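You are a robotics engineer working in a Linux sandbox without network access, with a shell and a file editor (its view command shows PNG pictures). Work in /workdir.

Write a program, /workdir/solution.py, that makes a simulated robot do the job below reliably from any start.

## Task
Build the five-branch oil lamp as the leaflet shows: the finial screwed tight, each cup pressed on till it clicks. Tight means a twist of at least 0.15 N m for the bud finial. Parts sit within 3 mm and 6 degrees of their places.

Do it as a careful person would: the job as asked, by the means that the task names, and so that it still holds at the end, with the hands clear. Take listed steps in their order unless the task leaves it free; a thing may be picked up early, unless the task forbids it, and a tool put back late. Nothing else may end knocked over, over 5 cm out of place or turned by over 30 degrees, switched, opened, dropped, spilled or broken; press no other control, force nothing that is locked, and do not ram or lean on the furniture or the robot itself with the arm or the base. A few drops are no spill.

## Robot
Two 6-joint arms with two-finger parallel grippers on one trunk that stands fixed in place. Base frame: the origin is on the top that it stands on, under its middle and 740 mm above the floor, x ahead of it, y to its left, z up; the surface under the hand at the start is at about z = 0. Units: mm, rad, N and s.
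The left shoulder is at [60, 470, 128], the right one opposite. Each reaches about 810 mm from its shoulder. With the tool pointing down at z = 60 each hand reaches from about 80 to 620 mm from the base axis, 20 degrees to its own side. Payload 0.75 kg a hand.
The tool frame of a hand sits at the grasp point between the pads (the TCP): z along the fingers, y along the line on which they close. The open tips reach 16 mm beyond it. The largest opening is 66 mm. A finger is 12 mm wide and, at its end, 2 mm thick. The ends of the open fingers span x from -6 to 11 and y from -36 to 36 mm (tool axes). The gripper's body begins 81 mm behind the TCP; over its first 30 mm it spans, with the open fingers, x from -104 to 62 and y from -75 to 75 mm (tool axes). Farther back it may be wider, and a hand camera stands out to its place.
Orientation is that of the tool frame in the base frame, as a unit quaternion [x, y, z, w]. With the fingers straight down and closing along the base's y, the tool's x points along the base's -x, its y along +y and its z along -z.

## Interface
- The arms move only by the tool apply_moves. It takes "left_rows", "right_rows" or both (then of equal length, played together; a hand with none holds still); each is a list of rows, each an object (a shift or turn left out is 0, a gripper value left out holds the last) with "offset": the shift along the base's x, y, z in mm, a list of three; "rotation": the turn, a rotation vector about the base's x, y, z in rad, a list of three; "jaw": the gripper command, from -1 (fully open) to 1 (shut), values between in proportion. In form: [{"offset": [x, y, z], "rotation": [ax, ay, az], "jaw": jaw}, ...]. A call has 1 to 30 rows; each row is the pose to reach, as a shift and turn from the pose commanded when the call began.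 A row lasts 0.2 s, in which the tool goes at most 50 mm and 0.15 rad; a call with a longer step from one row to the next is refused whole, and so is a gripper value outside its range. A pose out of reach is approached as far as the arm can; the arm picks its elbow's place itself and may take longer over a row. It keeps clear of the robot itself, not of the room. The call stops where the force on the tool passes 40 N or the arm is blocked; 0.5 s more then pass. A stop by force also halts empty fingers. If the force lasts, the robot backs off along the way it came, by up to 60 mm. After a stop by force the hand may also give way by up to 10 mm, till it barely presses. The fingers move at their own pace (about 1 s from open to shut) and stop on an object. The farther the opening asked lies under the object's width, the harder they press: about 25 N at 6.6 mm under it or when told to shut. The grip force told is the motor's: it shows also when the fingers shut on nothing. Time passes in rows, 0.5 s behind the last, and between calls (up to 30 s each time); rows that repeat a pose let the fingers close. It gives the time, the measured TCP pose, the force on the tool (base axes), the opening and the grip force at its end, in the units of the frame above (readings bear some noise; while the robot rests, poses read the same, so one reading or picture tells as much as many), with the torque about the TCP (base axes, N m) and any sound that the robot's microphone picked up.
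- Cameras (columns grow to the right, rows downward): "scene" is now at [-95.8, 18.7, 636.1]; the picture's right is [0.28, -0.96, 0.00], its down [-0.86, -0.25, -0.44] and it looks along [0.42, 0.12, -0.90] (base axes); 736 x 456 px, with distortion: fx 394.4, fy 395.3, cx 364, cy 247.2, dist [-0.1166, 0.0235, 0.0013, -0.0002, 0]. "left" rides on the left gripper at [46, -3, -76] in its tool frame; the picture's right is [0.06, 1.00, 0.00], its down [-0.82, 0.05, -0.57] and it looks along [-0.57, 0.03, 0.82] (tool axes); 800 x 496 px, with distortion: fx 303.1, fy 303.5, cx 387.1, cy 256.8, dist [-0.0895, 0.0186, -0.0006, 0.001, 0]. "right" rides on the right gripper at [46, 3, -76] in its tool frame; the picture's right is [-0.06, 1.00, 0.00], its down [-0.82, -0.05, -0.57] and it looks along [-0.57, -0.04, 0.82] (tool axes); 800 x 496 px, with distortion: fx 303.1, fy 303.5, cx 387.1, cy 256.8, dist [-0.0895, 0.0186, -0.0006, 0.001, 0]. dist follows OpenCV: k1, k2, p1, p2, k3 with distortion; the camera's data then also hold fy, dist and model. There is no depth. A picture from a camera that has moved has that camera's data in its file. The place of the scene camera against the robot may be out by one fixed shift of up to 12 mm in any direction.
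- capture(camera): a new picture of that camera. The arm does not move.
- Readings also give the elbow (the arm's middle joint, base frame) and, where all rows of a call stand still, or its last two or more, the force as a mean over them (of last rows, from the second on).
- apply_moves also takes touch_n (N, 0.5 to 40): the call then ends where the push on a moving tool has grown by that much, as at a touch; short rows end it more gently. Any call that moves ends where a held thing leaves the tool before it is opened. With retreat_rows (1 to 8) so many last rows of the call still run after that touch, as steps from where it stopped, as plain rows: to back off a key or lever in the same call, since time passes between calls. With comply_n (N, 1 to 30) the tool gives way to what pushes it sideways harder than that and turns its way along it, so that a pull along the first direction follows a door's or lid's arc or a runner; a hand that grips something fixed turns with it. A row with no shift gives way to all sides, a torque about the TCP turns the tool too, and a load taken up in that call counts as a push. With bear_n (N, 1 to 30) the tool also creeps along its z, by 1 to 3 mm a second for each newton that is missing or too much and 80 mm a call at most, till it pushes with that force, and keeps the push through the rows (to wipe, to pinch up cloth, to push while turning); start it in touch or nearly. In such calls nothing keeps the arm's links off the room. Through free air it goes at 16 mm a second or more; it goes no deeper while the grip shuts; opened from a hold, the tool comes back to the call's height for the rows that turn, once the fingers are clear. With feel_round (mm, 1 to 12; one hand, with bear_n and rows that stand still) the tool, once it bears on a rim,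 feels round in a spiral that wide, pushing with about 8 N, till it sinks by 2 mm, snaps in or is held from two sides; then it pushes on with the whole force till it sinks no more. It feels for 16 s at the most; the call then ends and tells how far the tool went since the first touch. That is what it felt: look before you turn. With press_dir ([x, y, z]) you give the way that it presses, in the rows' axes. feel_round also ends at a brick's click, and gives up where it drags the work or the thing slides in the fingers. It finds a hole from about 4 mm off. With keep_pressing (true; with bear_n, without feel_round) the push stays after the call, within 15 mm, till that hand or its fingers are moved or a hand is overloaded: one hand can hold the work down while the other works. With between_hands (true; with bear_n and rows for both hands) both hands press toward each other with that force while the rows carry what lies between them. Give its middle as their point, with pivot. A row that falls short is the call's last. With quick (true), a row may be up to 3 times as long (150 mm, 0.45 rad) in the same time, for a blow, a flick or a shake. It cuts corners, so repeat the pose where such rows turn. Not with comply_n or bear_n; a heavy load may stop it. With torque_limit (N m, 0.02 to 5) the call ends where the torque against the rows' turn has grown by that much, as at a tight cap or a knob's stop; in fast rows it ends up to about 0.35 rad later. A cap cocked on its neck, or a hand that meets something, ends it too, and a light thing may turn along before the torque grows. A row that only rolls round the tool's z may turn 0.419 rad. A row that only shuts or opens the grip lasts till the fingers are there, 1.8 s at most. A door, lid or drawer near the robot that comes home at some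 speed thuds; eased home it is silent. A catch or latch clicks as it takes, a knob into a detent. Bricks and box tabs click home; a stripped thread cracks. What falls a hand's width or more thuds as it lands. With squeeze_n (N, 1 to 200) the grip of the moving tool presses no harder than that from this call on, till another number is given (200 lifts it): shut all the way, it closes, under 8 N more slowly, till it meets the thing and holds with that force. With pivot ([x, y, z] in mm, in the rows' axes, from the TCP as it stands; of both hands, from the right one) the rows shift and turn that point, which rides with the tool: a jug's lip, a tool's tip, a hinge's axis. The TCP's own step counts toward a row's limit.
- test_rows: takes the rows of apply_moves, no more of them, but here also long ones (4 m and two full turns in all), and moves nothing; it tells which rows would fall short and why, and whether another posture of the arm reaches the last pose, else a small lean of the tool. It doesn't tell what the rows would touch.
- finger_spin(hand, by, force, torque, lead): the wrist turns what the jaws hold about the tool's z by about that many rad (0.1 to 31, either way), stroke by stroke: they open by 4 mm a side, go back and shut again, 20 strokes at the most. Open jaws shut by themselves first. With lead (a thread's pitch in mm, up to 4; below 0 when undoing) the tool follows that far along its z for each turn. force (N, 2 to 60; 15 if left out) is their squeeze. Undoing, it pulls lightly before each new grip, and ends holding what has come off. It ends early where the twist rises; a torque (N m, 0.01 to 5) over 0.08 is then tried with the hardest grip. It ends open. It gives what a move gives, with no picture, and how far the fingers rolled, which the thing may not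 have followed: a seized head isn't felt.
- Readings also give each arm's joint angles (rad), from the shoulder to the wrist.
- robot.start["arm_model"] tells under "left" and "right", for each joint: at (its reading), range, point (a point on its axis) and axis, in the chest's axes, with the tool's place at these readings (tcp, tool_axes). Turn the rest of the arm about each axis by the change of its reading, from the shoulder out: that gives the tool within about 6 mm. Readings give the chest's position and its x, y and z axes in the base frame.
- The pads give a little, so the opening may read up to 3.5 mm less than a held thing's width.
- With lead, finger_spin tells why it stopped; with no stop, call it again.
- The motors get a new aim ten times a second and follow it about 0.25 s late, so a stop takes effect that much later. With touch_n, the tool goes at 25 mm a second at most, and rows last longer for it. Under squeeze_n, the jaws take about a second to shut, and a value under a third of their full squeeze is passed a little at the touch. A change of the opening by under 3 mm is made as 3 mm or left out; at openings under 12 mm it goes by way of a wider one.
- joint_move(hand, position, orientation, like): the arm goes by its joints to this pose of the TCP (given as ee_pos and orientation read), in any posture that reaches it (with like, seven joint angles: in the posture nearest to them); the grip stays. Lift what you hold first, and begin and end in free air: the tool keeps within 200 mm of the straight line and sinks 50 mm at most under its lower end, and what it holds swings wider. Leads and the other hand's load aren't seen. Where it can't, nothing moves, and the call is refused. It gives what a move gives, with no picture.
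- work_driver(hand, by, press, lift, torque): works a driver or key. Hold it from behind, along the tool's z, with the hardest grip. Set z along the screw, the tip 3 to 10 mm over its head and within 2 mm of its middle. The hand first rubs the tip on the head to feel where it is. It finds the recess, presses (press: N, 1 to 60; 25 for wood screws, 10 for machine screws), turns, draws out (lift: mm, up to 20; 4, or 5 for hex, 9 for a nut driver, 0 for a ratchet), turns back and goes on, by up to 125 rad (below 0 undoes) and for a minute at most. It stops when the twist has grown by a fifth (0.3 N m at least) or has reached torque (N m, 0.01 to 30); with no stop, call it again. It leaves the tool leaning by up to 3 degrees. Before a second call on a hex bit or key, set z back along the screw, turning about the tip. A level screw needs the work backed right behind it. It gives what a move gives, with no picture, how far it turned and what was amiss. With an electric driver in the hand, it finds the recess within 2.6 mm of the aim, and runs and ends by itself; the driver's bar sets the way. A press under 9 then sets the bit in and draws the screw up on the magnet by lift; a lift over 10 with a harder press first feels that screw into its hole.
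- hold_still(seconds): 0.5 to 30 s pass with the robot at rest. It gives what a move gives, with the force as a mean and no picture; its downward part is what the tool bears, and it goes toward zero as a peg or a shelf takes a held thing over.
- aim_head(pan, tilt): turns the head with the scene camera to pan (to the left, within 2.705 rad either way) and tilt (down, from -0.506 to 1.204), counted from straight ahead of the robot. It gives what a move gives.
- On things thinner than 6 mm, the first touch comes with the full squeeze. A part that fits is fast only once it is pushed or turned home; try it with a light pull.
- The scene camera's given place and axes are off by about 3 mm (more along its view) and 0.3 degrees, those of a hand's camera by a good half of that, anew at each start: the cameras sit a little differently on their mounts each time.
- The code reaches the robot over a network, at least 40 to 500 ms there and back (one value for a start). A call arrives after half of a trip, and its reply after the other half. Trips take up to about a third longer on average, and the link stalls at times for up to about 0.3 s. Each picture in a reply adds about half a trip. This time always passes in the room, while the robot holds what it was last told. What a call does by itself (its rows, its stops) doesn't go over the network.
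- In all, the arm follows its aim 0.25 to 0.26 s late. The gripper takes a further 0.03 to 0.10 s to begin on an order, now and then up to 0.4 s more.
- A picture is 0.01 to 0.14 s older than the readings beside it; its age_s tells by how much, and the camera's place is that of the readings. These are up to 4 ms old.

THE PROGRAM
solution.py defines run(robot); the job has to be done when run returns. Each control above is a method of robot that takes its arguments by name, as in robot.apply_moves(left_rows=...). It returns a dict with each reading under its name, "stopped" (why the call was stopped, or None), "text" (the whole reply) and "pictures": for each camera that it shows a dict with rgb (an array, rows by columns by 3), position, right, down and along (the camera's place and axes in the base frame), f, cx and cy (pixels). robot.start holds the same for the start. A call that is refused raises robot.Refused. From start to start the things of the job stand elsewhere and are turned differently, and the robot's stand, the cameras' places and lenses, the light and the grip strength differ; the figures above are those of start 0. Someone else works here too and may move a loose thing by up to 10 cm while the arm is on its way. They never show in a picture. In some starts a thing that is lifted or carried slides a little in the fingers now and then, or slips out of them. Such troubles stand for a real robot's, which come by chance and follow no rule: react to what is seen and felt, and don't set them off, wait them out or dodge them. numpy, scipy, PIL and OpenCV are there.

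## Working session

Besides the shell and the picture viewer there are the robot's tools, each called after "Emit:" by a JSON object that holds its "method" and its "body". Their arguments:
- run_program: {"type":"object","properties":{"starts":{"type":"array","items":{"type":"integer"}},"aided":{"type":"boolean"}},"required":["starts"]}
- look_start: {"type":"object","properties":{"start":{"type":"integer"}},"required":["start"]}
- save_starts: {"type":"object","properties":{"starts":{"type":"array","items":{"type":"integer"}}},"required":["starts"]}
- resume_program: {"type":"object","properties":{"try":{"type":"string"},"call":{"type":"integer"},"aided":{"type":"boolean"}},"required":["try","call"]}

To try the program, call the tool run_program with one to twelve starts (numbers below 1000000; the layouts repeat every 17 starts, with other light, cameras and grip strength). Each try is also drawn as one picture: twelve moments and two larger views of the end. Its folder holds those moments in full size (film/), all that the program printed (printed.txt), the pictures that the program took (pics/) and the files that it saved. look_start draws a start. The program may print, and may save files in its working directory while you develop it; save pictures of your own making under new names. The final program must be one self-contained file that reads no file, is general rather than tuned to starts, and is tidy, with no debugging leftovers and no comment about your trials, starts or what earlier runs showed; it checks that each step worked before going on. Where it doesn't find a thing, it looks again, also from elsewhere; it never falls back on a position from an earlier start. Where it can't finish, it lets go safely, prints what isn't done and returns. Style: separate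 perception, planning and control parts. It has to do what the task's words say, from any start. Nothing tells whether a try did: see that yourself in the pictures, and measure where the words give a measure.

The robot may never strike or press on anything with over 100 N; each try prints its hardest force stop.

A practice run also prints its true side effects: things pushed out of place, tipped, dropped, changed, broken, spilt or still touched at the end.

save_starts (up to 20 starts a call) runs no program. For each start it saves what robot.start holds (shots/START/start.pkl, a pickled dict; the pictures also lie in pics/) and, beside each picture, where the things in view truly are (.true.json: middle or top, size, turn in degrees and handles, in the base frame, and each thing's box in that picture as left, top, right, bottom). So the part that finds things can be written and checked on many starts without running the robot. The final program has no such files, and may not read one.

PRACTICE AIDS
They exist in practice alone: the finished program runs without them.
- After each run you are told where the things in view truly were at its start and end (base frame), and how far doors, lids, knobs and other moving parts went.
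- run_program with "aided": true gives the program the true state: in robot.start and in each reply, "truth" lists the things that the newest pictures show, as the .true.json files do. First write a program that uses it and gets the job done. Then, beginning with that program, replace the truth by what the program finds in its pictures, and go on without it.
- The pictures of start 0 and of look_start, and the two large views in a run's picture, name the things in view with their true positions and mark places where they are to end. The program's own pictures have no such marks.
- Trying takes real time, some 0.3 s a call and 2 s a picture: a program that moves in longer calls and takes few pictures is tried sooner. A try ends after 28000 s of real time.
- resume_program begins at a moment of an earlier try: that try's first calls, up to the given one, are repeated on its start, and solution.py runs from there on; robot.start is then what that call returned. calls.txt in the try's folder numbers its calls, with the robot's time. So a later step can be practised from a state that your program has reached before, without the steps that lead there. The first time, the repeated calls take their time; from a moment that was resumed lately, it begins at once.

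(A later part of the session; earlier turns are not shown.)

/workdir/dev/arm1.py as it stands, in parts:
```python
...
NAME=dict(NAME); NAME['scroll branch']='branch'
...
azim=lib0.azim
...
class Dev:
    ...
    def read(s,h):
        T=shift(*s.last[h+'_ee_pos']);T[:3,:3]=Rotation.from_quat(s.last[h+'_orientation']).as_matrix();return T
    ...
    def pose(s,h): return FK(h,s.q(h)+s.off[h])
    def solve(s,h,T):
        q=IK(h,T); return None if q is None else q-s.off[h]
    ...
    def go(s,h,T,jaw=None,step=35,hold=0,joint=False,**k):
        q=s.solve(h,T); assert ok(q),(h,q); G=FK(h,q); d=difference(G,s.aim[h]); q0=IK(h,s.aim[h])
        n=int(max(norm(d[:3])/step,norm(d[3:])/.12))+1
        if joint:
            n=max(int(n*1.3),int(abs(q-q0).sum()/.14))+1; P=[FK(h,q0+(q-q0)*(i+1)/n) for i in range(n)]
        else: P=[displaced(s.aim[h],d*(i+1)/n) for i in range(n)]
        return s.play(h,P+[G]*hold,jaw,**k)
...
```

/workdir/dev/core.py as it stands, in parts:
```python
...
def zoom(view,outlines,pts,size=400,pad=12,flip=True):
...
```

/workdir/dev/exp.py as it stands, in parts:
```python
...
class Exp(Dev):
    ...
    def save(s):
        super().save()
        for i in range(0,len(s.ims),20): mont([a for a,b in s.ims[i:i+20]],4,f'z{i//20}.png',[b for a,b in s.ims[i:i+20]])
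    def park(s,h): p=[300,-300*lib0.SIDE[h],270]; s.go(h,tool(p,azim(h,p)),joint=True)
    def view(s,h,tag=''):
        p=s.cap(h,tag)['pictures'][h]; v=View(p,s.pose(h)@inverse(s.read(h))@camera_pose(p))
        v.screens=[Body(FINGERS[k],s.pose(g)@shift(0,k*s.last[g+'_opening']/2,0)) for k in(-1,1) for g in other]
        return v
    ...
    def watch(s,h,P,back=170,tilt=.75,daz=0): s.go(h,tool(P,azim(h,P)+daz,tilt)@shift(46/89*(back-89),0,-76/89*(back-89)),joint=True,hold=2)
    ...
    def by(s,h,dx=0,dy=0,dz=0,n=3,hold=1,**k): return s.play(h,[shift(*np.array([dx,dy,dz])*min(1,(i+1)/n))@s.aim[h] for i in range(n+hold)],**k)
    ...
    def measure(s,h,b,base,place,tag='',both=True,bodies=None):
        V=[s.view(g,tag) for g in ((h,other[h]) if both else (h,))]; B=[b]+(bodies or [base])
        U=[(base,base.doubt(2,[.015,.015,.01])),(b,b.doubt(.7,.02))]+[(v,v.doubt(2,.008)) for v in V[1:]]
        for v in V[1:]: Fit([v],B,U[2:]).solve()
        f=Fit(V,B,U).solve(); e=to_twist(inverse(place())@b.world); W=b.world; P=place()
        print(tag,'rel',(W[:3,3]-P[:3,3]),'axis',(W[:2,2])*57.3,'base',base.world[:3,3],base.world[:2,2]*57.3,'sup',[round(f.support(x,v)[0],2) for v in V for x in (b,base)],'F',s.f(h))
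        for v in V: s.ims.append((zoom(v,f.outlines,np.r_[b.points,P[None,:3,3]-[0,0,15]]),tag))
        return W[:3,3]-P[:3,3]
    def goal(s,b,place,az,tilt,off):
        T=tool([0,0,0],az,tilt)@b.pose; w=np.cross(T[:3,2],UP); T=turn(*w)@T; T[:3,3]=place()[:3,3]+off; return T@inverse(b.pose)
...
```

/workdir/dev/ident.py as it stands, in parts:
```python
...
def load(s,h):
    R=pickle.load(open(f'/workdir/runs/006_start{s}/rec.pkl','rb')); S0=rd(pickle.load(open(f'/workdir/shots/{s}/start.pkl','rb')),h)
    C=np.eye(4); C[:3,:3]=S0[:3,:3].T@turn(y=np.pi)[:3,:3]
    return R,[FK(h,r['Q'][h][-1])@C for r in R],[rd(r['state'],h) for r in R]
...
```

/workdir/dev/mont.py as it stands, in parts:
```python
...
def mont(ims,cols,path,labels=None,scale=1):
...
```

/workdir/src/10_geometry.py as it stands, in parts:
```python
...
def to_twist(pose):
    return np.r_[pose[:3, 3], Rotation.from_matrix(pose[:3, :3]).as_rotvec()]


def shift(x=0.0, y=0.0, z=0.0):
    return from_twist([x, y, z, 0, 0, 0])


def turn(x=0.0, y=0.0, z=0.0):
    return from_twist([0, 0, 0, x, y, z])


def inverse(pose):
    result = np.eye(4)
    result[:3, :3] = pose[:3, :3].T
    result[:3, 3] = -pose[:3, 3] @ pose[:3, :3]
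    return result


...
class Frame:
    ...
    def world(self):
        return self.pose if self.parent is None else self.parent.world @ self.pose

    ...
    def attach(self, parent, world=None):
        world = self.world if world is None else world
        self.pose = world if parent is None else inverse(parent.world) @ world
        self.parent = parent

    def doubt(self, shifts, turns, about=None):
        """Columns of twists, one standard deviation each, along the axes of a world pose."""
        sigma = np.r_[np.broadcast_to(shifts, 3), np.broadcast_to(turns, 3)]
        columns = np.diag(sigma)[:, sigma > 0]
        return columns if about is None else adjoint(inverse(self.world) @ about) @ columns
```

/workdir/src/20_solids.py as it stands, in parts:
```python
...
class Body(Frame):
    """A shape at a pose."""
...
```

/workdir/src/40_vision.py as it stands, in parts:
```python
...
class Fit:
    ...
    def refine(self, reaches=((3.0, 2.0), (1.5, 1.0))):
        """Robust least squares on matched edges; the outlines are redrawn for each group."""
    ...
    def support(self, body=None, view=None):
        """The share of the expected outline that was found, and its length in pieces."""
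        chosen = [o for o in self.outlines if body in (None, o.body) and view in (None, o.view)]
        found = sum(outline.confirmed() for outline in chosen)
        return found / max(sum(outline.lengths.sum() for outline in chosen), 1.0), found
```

```bash
cd /workdir; cat > solution.py <<'E'
import sys; sys.path.insert(0,'/workdir/dev')
from exp import *
def run(robot):
    d=Exp(robot)
    try: main(d)
    finally: d.save()
def tr(d,n,near):
    print('TRUE',[(t['centre'],t['yaw'],t['tilt'],t['foot_top_z']) for t in d.truth if NAME.get(t['name']) in n and norm(np.array(t['centre'][:2])-near[:2])<100])
def main(d):
    foot=Body(FOOT,shift(241,-45,1)@turn(z=np.radians(175))); h='left'
    B=[foot]+[Body(x,shift(z=z),foot) for x,z in((BULB,40),(HUB,84),(BANDED,115),(BOWL,167))]
    br=Body(BRANCH,SOCKETS[4]@shift(z=-1.5)@turn(y=.03),B[2]); B.append(br)
    c=Body(CUP,shift(447,-16,45)); c.attach(d.hand[h]); v=d.view(h); f=Fit([v],[c],[(c,c.doubt(2.5,.03))]).solve().refine(); print(f.support(),c.world)
    place=lambda:br.world@shift(PIN_X,0,PIN_TOP)
    G=lambda z,x=0:d.goal(c,place,azim(h,place()[:3,3]),.5,[0,x,z])
    d.by(h,dz=60); d.go(h,shift(60,60,0)@G(40,40),joint=True); d.go(h,G(25,30),step=15,hold=2)
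    V=[d.view(h)]; d.go(h,shift(x=45)@G(25,10),step=15,hold=2); V+=[d.view(h)]
    f=Fit(V,B,[(foot,foot.doubt(2,.01)),(br,br.doubt([.3,.3,1],[.02,.02,.02]))],[c]).solve(); print(f.support(),foot.pose[:3,3],to_twist(inverse(SOCKETS[4])@br.pose)*K)
    for v in V: d.ims.append((zoom(v,f.outlines,br.points,pad=60),'look'))
    d.go(h,G(12),step=8,hold=2); d.measure(h,c,foot,place,'first',bodies=B,both=False)
    d.go(h,G(6),step=8,hold=2); d.measure(h,c,foot,place,'second',bodies=B,both=False)
    for i in range(26):
        e=place()[:3,3]-c.world[:3,3]; lag=d.aim[h][2,3]-d.read(h)[2,3]; print('   sink',-e,c.world[:2,2]*57.3,d.f(h),lag)
        if lag<-30: break
        lat=norm(e[:2]); dz=-2 if -e[2]>1+2*lat or lat<.6 or -e[2]<-1.5 else 0
        d.by(h,*(.7*e[:2] if -e[2]>-1.5 else (0,0)),dz,n=1,hold=1)
        if -e[2]<1 and i%3==0: d.measure(h,c,foot,place,'touch',bodies=B,both=False); tr(d,['cup','branch','foot'],c.middle)
    d.measure(h,c,foot,place,'in',bodies=B,both=False); tr(d,['cup','branch','foot'],c.middle)
E
```

```text
(no output)
```

Emit:
{"method": "resume_program", "body": {"try": "015_start6", "call": 448, "aided": true}}

```text
start 6: the program ran to its end; ended at 831 s after 25 calls; force stops 0; side effects: lamp cup is still touched; picture: runs/016_start6/film.png
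truly, at the start (base frame, mm): lamp foot middle [200.0, -12.0, 100.0], turned 55.0 degrees; bulb stem middle [503.0, 254.0, 22.0], turned 129.0 degrees; five-hole hub middle [491.0, 103.0, 16.0], turned -92.0 degrees; banded stem middle [317.0, -132.0, 26.0], turned -136.0 degrees; top bowl middle [353.0, -202.0, 11.0], turned 13.0 degrees; scroll branch middle [374.0, 145.0, 14.0], turned -28.0 degrees; scroll branch middle [164.0, 133.0, 14.0], turned 141.0 degrees; scroll branch middle [280.0, 355.0, 8.0], turned -176.0 degrees; scroll branch middle [343.0, 8.0, 14.0], turned -124.0 degrees; scroll branch middle [209.0, 234.0, 14.0], turned -129.0 degrees; bud finial middle [186.0, -161.0, 26.0], turned 12.0 degrees; wick cup middle [395.0, -87.0, 13.0], turned 165.0 degrees; wick cup middle [389.0, -320.0, 13.0], turned -147.0 degrees; wick cup middle [448.0, -14.0, 13.0], turned 81.0 degrees; wick cup middle [229.0, -322.0, 13.0], turned 139.0 degrees; wick cup middle [470.0, -365.0, 13.0], turned -177.0 degrees
truly, at the end (base frame, mm): lamp foot middle [239.0, -43.0, 100.0], turned 50.0 degrees; bulb stem middle [239.0, -43.0, 62.0], turned 34.0 degrees; five-hole hub middle [240.0, -43.0, 99.0], turned 175.0 degrees; banded stem middle [239.0, -43.0, 141.0], turned 176.0 degrees; top bowl middle [240.0, -43.0, 178.0], turned -23.0 degrees; scroll branch middle [374.0, 145.0, 14.0], turned -28.0 degrees; scroll branch middle [227.0, 14.0, 107.0], turned 103.0 degrees; scroll branch middle [280.0, 355.0, 8.0], turned -176.0 degrees; scroll branch middle [343.0, 8.0, 14.0], turned -124.0 degrees; scroll branch middle [209.0, 234.0, 14.0], turned -129.0 degrees; bud finial middle [239.0, -43.0, 215.0], turned -87.0 degrees; wick cup middle [395.0, -87.0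, 13.0], turned 165.0 degrees; wick cup middle [389.0, -320.0, 13.0], turned -147.0 degrees; wick cup middle [220.0, 44.0, 152.0], turned 63.0 degrees; wick cup middle [229.0, -322.0, 13.0], turned 139.0 degrees; wick cup middle [470.0, -365.0, 13.0], turned -177.0 degrees
(np.float64(0.9129324164977326), np.float64(354.64567643608524)) [[  1.     0.     0.03 447.03]
 [  0.     1.    -0.04 -15.74]
 [ -0.03   0.04   1.    45.62]
 [  0.     0.     0.     1.  ]]
(np.float64(0.7253358334378429), np.float64(1615.4041739508727)) [240.92 -42.99  -0.55] [ 0.01  0.08 -0.93 -0.09  2.24 -0.23]
first rel [ 1.05 -4.98 31.53] axis [-0.41  0.87] base [241.32 -43.55  -0.74] [0.12 0.4 ] sup [np.float64(0.86), np.float64(0.87)] F [  4.7 -11.1   2.5]
second rel [-0.07 -4.79 25.19] axis [-0.24  1.42] base [241.11 -43.24  -0.61] [0.17 0.07] sup [np.float64(0.86), np.float64(0.89)] F [  3.2 -11.1   1.4]
   sink [-0.07 -4.79 25.19] [-0.24  1.42] [  3.2 -11.1   1.4] -19.59632073746613
   sink [ 1.14 -2.18 22.43] [-0.16  1.39] [  3.5 -10.7   1.2] -18.796320737466118
   sink [ 0.81 -0.31 21.16] [-0.33  1.34] [  3.6 -10.3   1.6] -19.59632073746613
   sink [ 0.07  0.52 19.14] [-0.34  1.33] [  2.4 -10.6   0.7] -19.59632073746613
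   sink [ 0.39  0.41 18.22] [-0.34  1.6 ] [ 3.7 -9.8  1.4] -20.59632073746613
   sink [ 0.92  0.02 18.28] [-0.48  1.72] [ 3.1 -8.6  2. ] -22.696320737466124
   sink [ 0.87  0.68 16.11] [-0.55  1.88] [ 2.9 -7.1  2.4] -22.496320737466135
   sink [ 0.68 -0.09 15.48] [-0.64  1.93] [ 3.5 -7.   2.1] -23.89632073746614
   sink [ 0.33  0.73 13.77] [-0.65  1.93] [ 3.3 -6.4  1.5] -24.196320737466124
   sink [-0.09  0.21 12.86] [-0.76  2.14] [ 3.6 -4.8  3.6] -25.296320737466118
   sink [-0.81  0.9  11.11] [-0.73  1.98] [ 3.2 -5.1  2.6] -25.59632073746613
   sink [-0.79  0.95 10.25] [-0.81  2.13] [ 2.3 -5.   2.6] -26.696320737466124
   sink [-0.72  0.09 10.67] [-0.82  2.3 ] [0.5 0.9 1.6] -29.09632073746613
   sink [ 0.02 -0.73 11.04] [-0.89  2.62] [ 0.5 -3.4  3.4] -31.39632073746614
in rel [-0.14 -0.67 10.7 ] axis [-0.98  2.64] base [241.09 -43.41  -0.49] [0.16 0.05] sup [np.float64(0.83), np.float64(0.87)] F [ 0.5 -3.4  3.4]
TRUE [([239.0, -43.0, 100.0], 50.0, 0, [0.0, 200.0]), ([227.0, 14.0, 107.0], 103.0, 2, [82.0, 131.0]), ([220.0, 44.0, 152.0], 63.0, 3, [138.0, 167.0])]
```

```bash
cd /workdir; tail -1 runs/016_start6/calls.txt; python - <<'E'
s=open('solution.py').read()
a=s.index("    c=Body(CUP"); 
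s=s[:a]+'''    foot.pose=shift(241.1,-43.4,-.5)@turn(z=np.radians(175)); br.pose=SOCKETS[4]@shift(z=-1)@turn(y=.039)
    place=lambda:br.world@shift(PIN_X,0,PIN_TOP)
    c=Body(CUP,shift(*place()[:3,3]+[0,-.7,10.7])@turn(x=-.045)); c.attach(d.hand[h]); v=d.view(h); f=Fit([v],[c],[(c,c.doubt(2.5,.03))]).solve().refine(); print(f.support(),c.world)
    d.measure(h,c,foot,place,'second',bodies=B,both=False)
    for i in range(34):
        e=place()[:3,3]-c.world[:3,3]; lag=d.aim[h][2,3]-d.read(h)[2,3]; print('   sink',-e,c.world[:2,2]*57.3,d.f(h),lag)
        if lag<-24 or d.f(h)[2]>30: break
        lat=norm(e[:2]); dz=-2 if -e[2]>1+2*lat or lat<.6 or -e[2]<-1.5 else 0
        d.by(h,*(.7*e[:2] if -e[2]>-1.5 else (0,0)),dz,n=1,hold=1)
        if -e[2]<1 and i%3==0: d.measure(h,c,foot,place,'touch',bodies=B,both=False); tr(d,['cup','branch','foot'],c.middle)
    d.measure(h,c,foot,place,'in',bodies=B,both=False); tr(d,['cup','branch','foot'],c.middle)
'''
open('solution.py','w').write(s)
E
```

```text
473 830.5 s capture
```

Emit:
{"method": "resume_program", "body": {"try": "016_start6", "call": 473, "aided": true}}

```text
start 6: the program ran to its end; ended at 878 s after 42 calls; force stops 0; side effects: lamp cup is still touched; picture: runs/017_start6/film.png
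truly, at the start (base frame, mm): lamp foot middle [200.0, -12.0, 100.0], turned 55.0 degrees; bulb stem middle [503.0, 254.0, 22.0], turned 129.0 degrees; five-hole hub middle [491.0, 103.0, 16.0], turned -92.0 degrees; banded stem middle [317.0, -132.0, 26.0], turned -136.0 degrees; top bowl middle [353.0, -202.0, 11.0], turned 13.0 degrees; scroll branch middle [374.0, 145.0, 14.0], turned -28.0 degrees; scroll branch middle [164.0, 133.0, 14.0], turned 141.0 degrees; scroll branch middle [280.0, 355.0, 8.0], turned -176.0 degrees; scroll branch middle [343.0, 8.0, 14.0], turned -124.0 degrees; scroll branch middle [209.0, 234.0, 14.0], turned -129.0 degrees; bud finial middle [186.0, -161.0, 26.0], turned 12.0 degrees; wick cup middle [395.0, -87.0, 13.0], turned 165.0 degrees; wick cup middle [389.0, -320.0, 13.0], turned -147.0 degrees; wick cup middle [448.0, -14.0, 13.0], turned 81.0 degrees; wick cup middle [229.0, -322.0, 13.0], turned 139.0 degrees; wick cup middle [470.0, -365.0, 13.0], turned -177.0 degrees
truly, at the end (base frame, mm): lamp foot middle [240.0, -43.0, 100.0], turned 50.0 degrees; bulb stem middle [240.0, -44.0, 62.0], turned 34.0 degrees; five-hole hub middle [240.0, -43.0, 99.0], turned 175.0 degrees; banded stem middle [240.0, -43.0, 141.0], turned 176.0 degrees; top bowl middle [240.0, -43.0, 178.0], turned -23.0 degrees; scroll branch middle [374.0, 145.0, 14.0], turned -28.0 degrees; scroll branch middle [228.0, 15.0, 105.0], turned 102.0 degrees; scroll branch middle [280.0, 355.0, 8.0], turned -176.0 degrees; scroll branch middle [343.0, 8.0, 14.0], turned -124.0 degrees; scroll branch middle [209.0, 234.0, 14.0], turned -129.0 degrees; bud finial middle [240.0, -43.0, 215.0], turned -87.0 degrees; wick cup middle [395.0, -87.0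, 13.0], turned 165.0 degrees; wick cup middle [389.0, -320.0, 13.0], turned -147.0 degrees; wick cup middle [222.0, 47.0, 131.0], turned 65.0 degrees; wick cup middle [229.0, -322.0, 13.0], turned 139.0 degrees; wick cup middle [470.0, -365.0, 13.0], turned -177.0 degrees
47 -3.44] [-1.1  5.6 16. ] -13.0
   sink [-0.02  0.71 -8.05] [ 1.38 -3.29] [-2.4  8.8 16.7] -14.699999999999989
   sink [ 0.45  0.41 -8.41] [ 1.33 -2.96] [-1.8  7.6 17.4] -16.299999999999983
touch rel [-0.54  1.12 -7.81] axis [ 0.65 -0.78] base [241.07 -43.7   -0.08] [0.11 0.09] sup [np.float64(0.86), np.float64(0.9)] F [-1.4  7.4 16.9]
TRUE [([239.0, -43.0, 100.0], 50.0, 0, [0.0, 200.0]), ([227.0, 14.0, 105.0], 102.0, 5, [79.0, 132.0]), ([221.0, 45.0, 134.0], 66.0, 1, [120.0, 147.0])]
   sink [-0.54  1.12 -7.81] [ 0.65 -0.78] [-1.4  7.4 16.9] -17.099999999999994
   sink [ -0.14   0.38 -10.21] [ 0.54 -0.73] [-2.4  8.4 17.2] -16.69999999999999
   sink [ -0.02   0.18 -10.61] [ 0.54 -0.73] [-2.9  7.6 16.5] -18.299999999999983
touch rel [-0.71  0.7  -9.09] axis [-1.47  1.5 ] base [241.25 -43.67  -0.1 ] [0.14 0.07] sup [np.float64(0.54), np.float64(0.9)] F [-2.9  8.9 18.1]
TRUE [([240.0, -43.0, 100.0], 50.0, 0, [0.0, 200.0]), ([227.0, 15.0, 105.0], 102.0, 6, [78.0, 132.0]), ([221.0, 46.0, 133.0], 66.0, 1, [120.0, 146.0])]
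   sink [-0.71  0.7  -9.09] [-1.47  1.5 ] [-2.9  8.9 18.1] -19.299999999999983
++ ['heard: snap']
   sink [ -0.57   0.72 -11.97] [-1.54  1.68] [-0.5  4.  18.2] -18.399999999999977
   sink [ -0.64   0.83 -12.57] [-1.54  1.68] [-2.9 11.3 21.9] -19.799999999999983
touch rel [ -0.36   0.9  -12.27] axis [-2.33  3.98] base [240.96 -43.84  -0.11] [ 0.16 -0.03] sup [np.float64(0.33), np.float64(0.89)] F [-2.7  9.5 22.8]
TRUE [([240.0, -43.0, 100.0], 50.0, 0, [0.0, 200.0]), ([227.0, 15.0, 105.0], 102.0, 6, [77.0, 132.0]), ([221.0, 47.0, 131.0], 66.0, 5, [116.0, 147.0])]
   sink [ -0.36   0.9  -12.27] [-2.33  3.98] [-2.7  9.5 22.8] -21.0
   sink [ -0.12   0.9  -12.55] [-2.36  4.  ] [-2.6 12.5 23.6] -22.69999999999999
   sink [  0.17   0.55 -13.21] [-2.43  4.3 ] [-4.1 10.9 24.5] -24.0
touch rel [ -0.66   1.79 -10.82] axis [0.1  5.55] base [240.95 -43.91  -0.22] [ 0.14 -0.01] sup [np.float64(0.85), np.float64(0.9)] F [-4.9 14.3 26.6]
TRUE [([240.0, -43.0, 100.0], 50.0, 0, [0.0, 200.0]), ([228.0, 15.0, 105.0], 102.0, 7, [77.0, 132.0]), ([222.0, 47.0, 131.0], 65.0, 6, [115.0, 147.0])]
   sink [ -0.66   1.79 -10.82] [0.1  5.55] [-4.9 14.3 26.6] -25.899999999999977
in rel [ -0.95   2.16 -10.63] axis [0.38 5.44] base [240.93 -43.93  -0.22] [0.12 0.  ] sup [np.float64(0.85), np.float64(0.89)] F [-4.9 14.3 26.6]
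TRUE [([240.0, -43.0, 100.0], 50.0, 0, [0.0, 200.0]), ([228.0, 15.0, 105.0], 102.0, 7, [77.0, 132.0]), ([222.0, 47.0, 131.0], 65.0, 6, [115.0, 147.0])]
```

```bash
cd /workdir; head -36 runs/017_start6/printed.txt | cut -c1-230 | sed 's/np.float64//g'; tail -1 runs/017_start6/calls.txt
```

```text
((0.8257767970695095), (314.80786555474265)) [[  1.     0.    -0.02 221.45]
 [  0.     1.     0.05  42.65]
 [  0.02  -0.05   1.   138.93]
 [  0.     0.     0.     1.  ]]
second rel [-0.16 -0.57 10.43] axis [-0.97  2.63] base [240.9  -43.3   -0.44] [0.13 0.03] sup [(0.83), (0.89)] F [ 0.9 -3.2  3.2]
   sink [-0.16 -0.57 10.43] [-0.97  2.63] [ 0.9 -3.2  3.2] 0.0
   sink [-0.18 -0.41  8.98] [-0.95  2.74] [ 0.3 -2.8  4.2] -0.5
   sink [ 0.01 -0.23  7.8 ] [-1.2   2.75] [-0.2 -2.7  3.7] -1.3999999999999773
   sink [-0.51  0.67  4.67] [-0.97  2.72] [ 0.8 -3.8  3.3] -0.19999999999998863
   sink [ 0.42 -0.19  4.87] [-1.18  3.02] [-0.7 -1.9  4.1] -2.3999999999999773
   sink [ 0.8  -0.26  3.28] [-1.19  3.01] [-0.7 -1.5  4.8] -2.799999999999983
   sink [1.26 0.17 1.28] [-1.29  3.07] [ 1.9 -1.7  4.8] -2.799999999999983
   sink [0.72 0.45 0.24] [-1.26  2.91] [0.2 0.9 2.9] -1.799999999999983
   sink [0.46 0.46 0.05] [-1.17  2.85] [0.1 1.2 1.5] -1.5999999999999943
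   sink [ 0.17  0.37 -0.16] [-1.17  2.84] [-0.5  1.6  1.9] -1.3999999999999773
touch rel [-0.17  0.71 -2.12] axis [-1.15  2.8 ] base [241.01 -43.11  -0.08] [ 0.28 -0.38] sup [(0.84), (0.89)] F [-0.7  3.   3.5]
TRUE [([239.0, -43.0, 100.0], 50.0, 0, [0.0, 200.0]), ([227.0, 14.0, 107.0], 103.0, 2, [82.0, 132.0]), ([220.0, 44.0, 140.0], 63.0, 3, [125.0, 155.0])]
   sink [-0.17  0.71 -2.12] [-1.15  2.8 ] [-0.7  3.   3.5] -1.8999999999999773
   sink [-0.15  0.83 -2.82] [-1.13  2.78] [-0.4  0.8  8.1] -3.1999999999999886
   sink [ 0.05  0.39 -3.7 ] [-1.29  3.01] [1.4 1.1 8.4] -4.299999999999983
touch rel [-0.01  0.06 -3.83] axis [-0.23  1.17] base [240.98 -43.23  -0.2 ] [ 0.19 -0.06] sup [(0.62), (0.89)] F [0.2 2.6 8.4]
TRUE [([239.0, -43.0, 100.0], 50.0, 0, [0.0, 200.0]), ([227.0, 14.0, 106.0], 103.0, 4, [81.0, 132.0]), ([220.0, 44.0, 138.0], 64.0, 1, [125.0, 152.0])]
   sink [-0.01  0.06 -3.83] [-0.23  1.17] [0.2 2.6 8.4] -6.0
   sink [-0.09 -0.07 -4.92] [-0.26  1.34] [0.1 0.5 9.4] -6.899999999999977
   sink [ 0.27 -0.4  -6.38] [-0.3   1.49] [ 0.8  0.8 10.8] -7.399999999999977
touch rel [ 0.22  0.19 -7.75] axis [ 1.25 -0.51] base [240.92 -43.51  -0.2 ] [ 0.19 -0.08] sup [(0.45), (0.88)] F [-1.   0.9 11.7]
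TRUE [([239.0, -43.0, 100.0], 50.0, 0, [0.0, 200.0]), ([227.0, 14.0, 106.0], 103.0, 4, [80.0, 132.0]), ([220.0, 44.0, 135.0], 65.0, 5, [120.0, 151.0])]
   sink [ 0.22  0.19 -7.75] [ 1.25 -0.51] [-1.   0.9 11.7] -8.699999999999989
   sink [ 0.28  0.03 -8.4 ] [ 1.27 -0.4 ] [-0.1  3.7 15.7] -10.0
   sink [ 0.37  0.14 -8.92] [ 1.18 -0.34] [-0.7  5.4 17.3] -11.5
touch rel [-0.44  1.07 -7.8 ] axis [ 1.47 -3.44] base [240.79 -43.41  -0.16] [0.18 0.  ] sup [(0.77), (0.89)] F [-1.1  5.6 16. ]
TRUE [([239.0, -43.0, 100.0], 50.0, 0, [0.0, 200.0]), ([227.0, 15.0, 105.0], 102.0, 5, [79.0, 132.0]), ([221.0, 45.0, 134.0], 66.0, 4, [119.0, 149.0])]
   sink [-0.44  1.07 -7.8 ] [ 1.47 -3.44] [-1.1  5.6 16. ] -13.0
   sink [-0.02  0.71 -8.05] [ 1.38 -3.29] [-2.4  8.8 16.7] -14.699999999999989
   sink [ 0.45  0.41 -8.41] [ 1.33 -2.96] [-1.8  7.6 17.4] -16.299999999999983
touch rel [-0.54  1.12 -7.81] axis [ 0.65 -0.78] base [241.07 -43.7   -0.08] [0.11 0.09] sup [(0.86), (0.9)] F [-1.4  7.4 16.9]
515 877.3 s capture
```

View /workdir/runs/017_start6/z0.png

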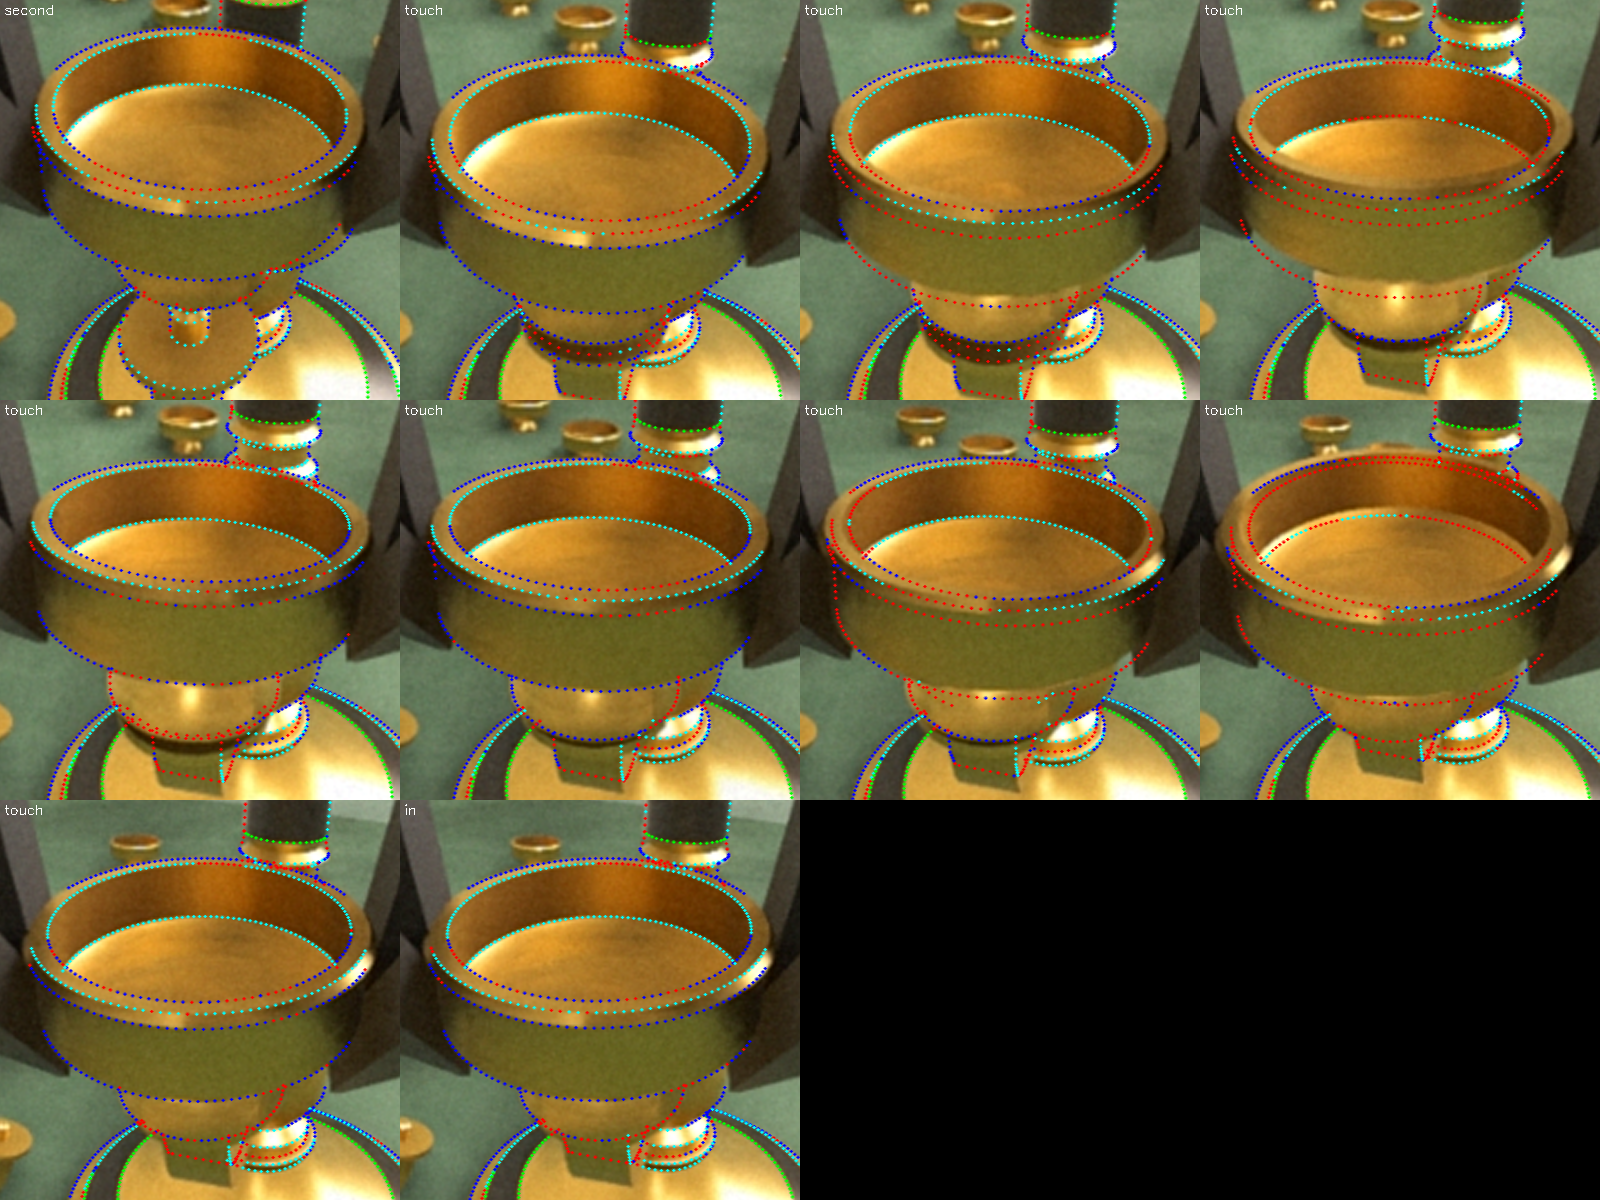

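```bash
cd /workdir; python - <<'E'
s=open('solution.py').read()
a=s.index("    c=Body(CUP"); 
s=s[:a]+'''    c=Body(CUP,shift(*place()[:3,3]+[0,0,-6]),None)
    d.by(h,dz=14); d.view(h); tr(d,['cup','branch','foot'],c.middle); print(d.f(h))
    r=d.jaw(h,-1); print(r.keys()); d.view(h); tr(d,['cup','branch','foot'],c.middle)
    d.go(h,d.pose(h)@shift(z=-30),step=10,hold=2); v=d.view(h); tr(d,['cup','branch','foot'],c.middle)
    c.attach(br); B.append(c)
    d.measure(h,c,foot,place,'in',bodies=B,both=False)
    d.by(h,dz=80,n=5); d.park(h)
    for daz in (-.7,0,.7):
        d.watch(h,[280,355,8],back=140,tilt=.1,daz=daz); d.view(h,'side')
    d.park(h)
    for P,daz,t in (([241,-44,180],0,.9),([241,-44,110],0,.7),([241,-44,110],.6,.7)):
        d.watch('right',P,back=150,tilt=t,daz=daz); v=d.view('right','lamp'); f=Fit([v],B,[(v,v.doubt(2.5,.01))]).solve(); d.ims.append((zoom(v,f.outlines,np.array([P]),pad=110),'r'))
    d.park('right')
'''
open('solution.py','w').write(s)
E
```

```text
(no output)
```

Emit:
{"method": "resume_program", "body": {"try": "017_start6", "call": 515, "aided": true}}

```text
start 6: the program ran to its end; ended at 931 s after 23 calls; force stops 0; side effects: none; picture: runs/018_start6/film.png
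truly, at the start (base frame, mm): lamp foot middle [200.0, -12.0, 100.0], turned 55.0 degrees; bulb stem middle [503.0, 254.0, 22.0], turned 129.0 degrees; five-hole hub middle [491.0, 103.0, 16.0], turned -92.0 degrees; banded stem middle [317.0, -132.0, 26.0], turned -136.0 degrees; top bowl middle [353.0, -202.0, 11.0], turned 13.0 degrees; scroll branch middle [374.0, 145.0, 14.0], turned -28.0 degrees; scroll branch middle [164.0, 133.0, 14.0], turned 141.0 degrees; scroll branch middle [280.0, 355.0, 8.0], turned -176.0 degrees; scroll branch middle [343.0, 8.0, 14.0], turned -124.0 degrees; scroll branch middle [209.0, 234.0, 14.0], turned -129.0 degrees; bud finial middle [186.0, -161.0, 26.0], turned 12.0 degrees; wick cup middle [395.0, -87.0, 13.0], turned 165.0 degrees; wick cup middle [389.0, -320.0, 13.0], turned -147.0 degrees; wick cup middle [448.0, -14.0, 13.0], turned 81.0 degrees; wick cup middle [229.0, -322.0, 13.0], turned 139.0 degrees; wick cup middle [470.0, -365.0, 13.0], turned -177.0 degrees
truly, at the end (base frame, mm): lamp foot middle [240.0, -43.0, 100.0], turned 50.0 degrees; bulb stem middle [240.0, -44.0, 62.0], turned 34.0 degrees; five-hole hub middle [240.0, -43.0, 99.0], turned 175.0 degrees; banded stem middle [240.0, -43.0, 141.0], turned 176.0 degrees; top bowl middle [240.0, -43.0, 178.0], turned -23.0 degrees; scroll branch middle [374.0, 145.0, 14.0], turned -28.0 degrees; scroll branch middle [227.0, 13.0, 107.0], turned 103.0 degrees; scroll branch middle [288.0, 354.0, 8.0], turned -156.0 degrees; scroll branch middle [343.0, 8.0, 14.0], turned -124.0 degrees; scroll branch middle [209.0, 234.0, 14.0], turned -129.0 degrees; bud finial middle [240.0, -43.0, 215.0], turned -87.0 degrees; wick cup middle [395.0, -87.0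, 13.0], turned 165.0 degrees; wick cup middle [389.0, -320.0, 13.0], turned -147.0 degrees; wick cup middle [220.0, 44.0, 135.0], turned 66.0 degrees; wick cup middle [229.0, -322.0, 13.0], turned 139.0 degrees; wick cup middle [470.0, -365.0, 13.0], turned -177.0 degrees
TRUE [([240.0, -43.0, 100.0], 50.0, 0, [0.0, 200.0]), ([227.0, 14.0, 105.0], 102.0, 7, [77.0, 133.0]), ([221.0, 47.0, 131.0], 65.0, 6, [116.0, 147.0])]
[-0.8  7.8  8.5]
dict_keys(['stopped', 'text', 'clock', 'left_ee_pos', 'left_orientation', 'left_wrist_force', 'left_mean force', 'left_wrist_torque', 'left_opening', 'left_gripper_force', 'left_joint angles', 'left_elbow', 'right_ee_pos', 'right_orientation', 'right_wrist_force', 'right_mean force', 'right_wrist_torque', 'right_opening', 'right_gripper_force', 'right_joint angles', 'right_elbow', "left joints allow a turn about the tool's z of", 'chest position', 'chest axes', 'head pan, tilt', 'stops so far', 'truth', 'pictures'])
TRUE [([240.0, -43.0, 100.0], 50.0, 0, [0.0, 200.0]), ([227.0, 13.0, 107.0], 103.0, 3, [82.0, 132.0]), ([220.0, 44.0, 135.0], 66.0, 3, [121.0, 150.0])]
TRUE [([240.0, -43.0, 100.0], 50.0, 0, [0.0, 200.0]), ([227.0, 13.0, 107.0], 103.0, 3, [82.0, 132.0]), ([220.0, 44.0, 135.0], 66.0, 3, [121.0, 150.0])]
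in rel [-0.11  0.66 -5.92] axis [-0.35  1.78] base [241.17 -44.03  -0.25] [0.11 0.15] sup [np.float64(0.75), np.float64(0.91)] F [ 3.6 -9.8 -2.7]
```

```bash
cd /workdir; tail -1 runs/018_start6/calls.txt; cat dev/mont.py; python - <<'E'
import sys; sys.path.insert(0,'dev')
from core import *
L=pickle.load(open('runs/018_start6/log.pkl','rb'))
for l in L:
    print(l['tag'],l['state']['left_ee_pos'],[ (t['centre'],t['yaw'],t['tilt']) for t in l['truth'] if t['tilt']>50])
mont([np.ascontiguousarray(l['pic']['rgb'][::-1,::-1]) for l in L[4:]],2,'tmp/a.png')
E
```

```text
538 930.9 s apply_moves
import cv2,numpy as np
def mont(ims,cols,path,labels=None,scale=1):
    h=max(i.shape[0] for i in ims); w=max(i.shape[1] for i in ims)
    rows=(len(ims)+cols-1)//cols; g=np.zeros((rows*h,cols*w,3),np.uint8)
    for k,i in enumerate(ims):
        if i.ndim==2: i=np.dstack([i]*3)
        y,x=k//cols*h,k%cols*w; g[y:y+i.shape[0],x:x+i.shape[1]]=i
        if labels: cv2.putText(g,str(labels[k]),(x+4,y+int(14/scale)),0,0.45/scale,(255,255,255),max(1,int(round(1/scale))))
    if scale!=1: g=cv2.resize(g,None,fx=scale,fy=scale,interpolation=cv2.INTER_AREA if scale<1 else cv2.INTER_CUBIC)
    cv2.imwrite(path,g[...,::-1])
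 [219.5, 41.8, 134.9] [([280.0, 355.0, 8.0], -176.0, 83)]
 [218.1, 42.9, 125.4] [([280.0, 355.0, 8.0], -176.0, 83)]
 [211.4, 58.4, 114.7] [([280.0, 355.0, 8.0], -176.0, 83)]
in [211.4, 58.4, 114.7] [([280.0, 355.0, 8.0], -176.0, 83)]
side [265.6, 391.9, 23.0] [([280.0, 355.0, 8.0], -176.0, 83)]
side [254.2, 376.0, 23.6] [([280.0, 355.0, 8.0], -176.0, 83)]
side [252.1, 355.1, 26.9] [([288.0, 354.0, 8.0], -156.0, 83)]
lamp [303.5, 308.1, 245.2] [([288.0, 354.0, 8.0], -156.0, 83)]
lamp [303.7, 308.0, 245.4] [([288.0, 354.0, 8.0], -156.0, 83)]
lamp [303.8, 308.0, 245.8] [([288.0, 354.0, 8.0], -156.0, 83)]
```

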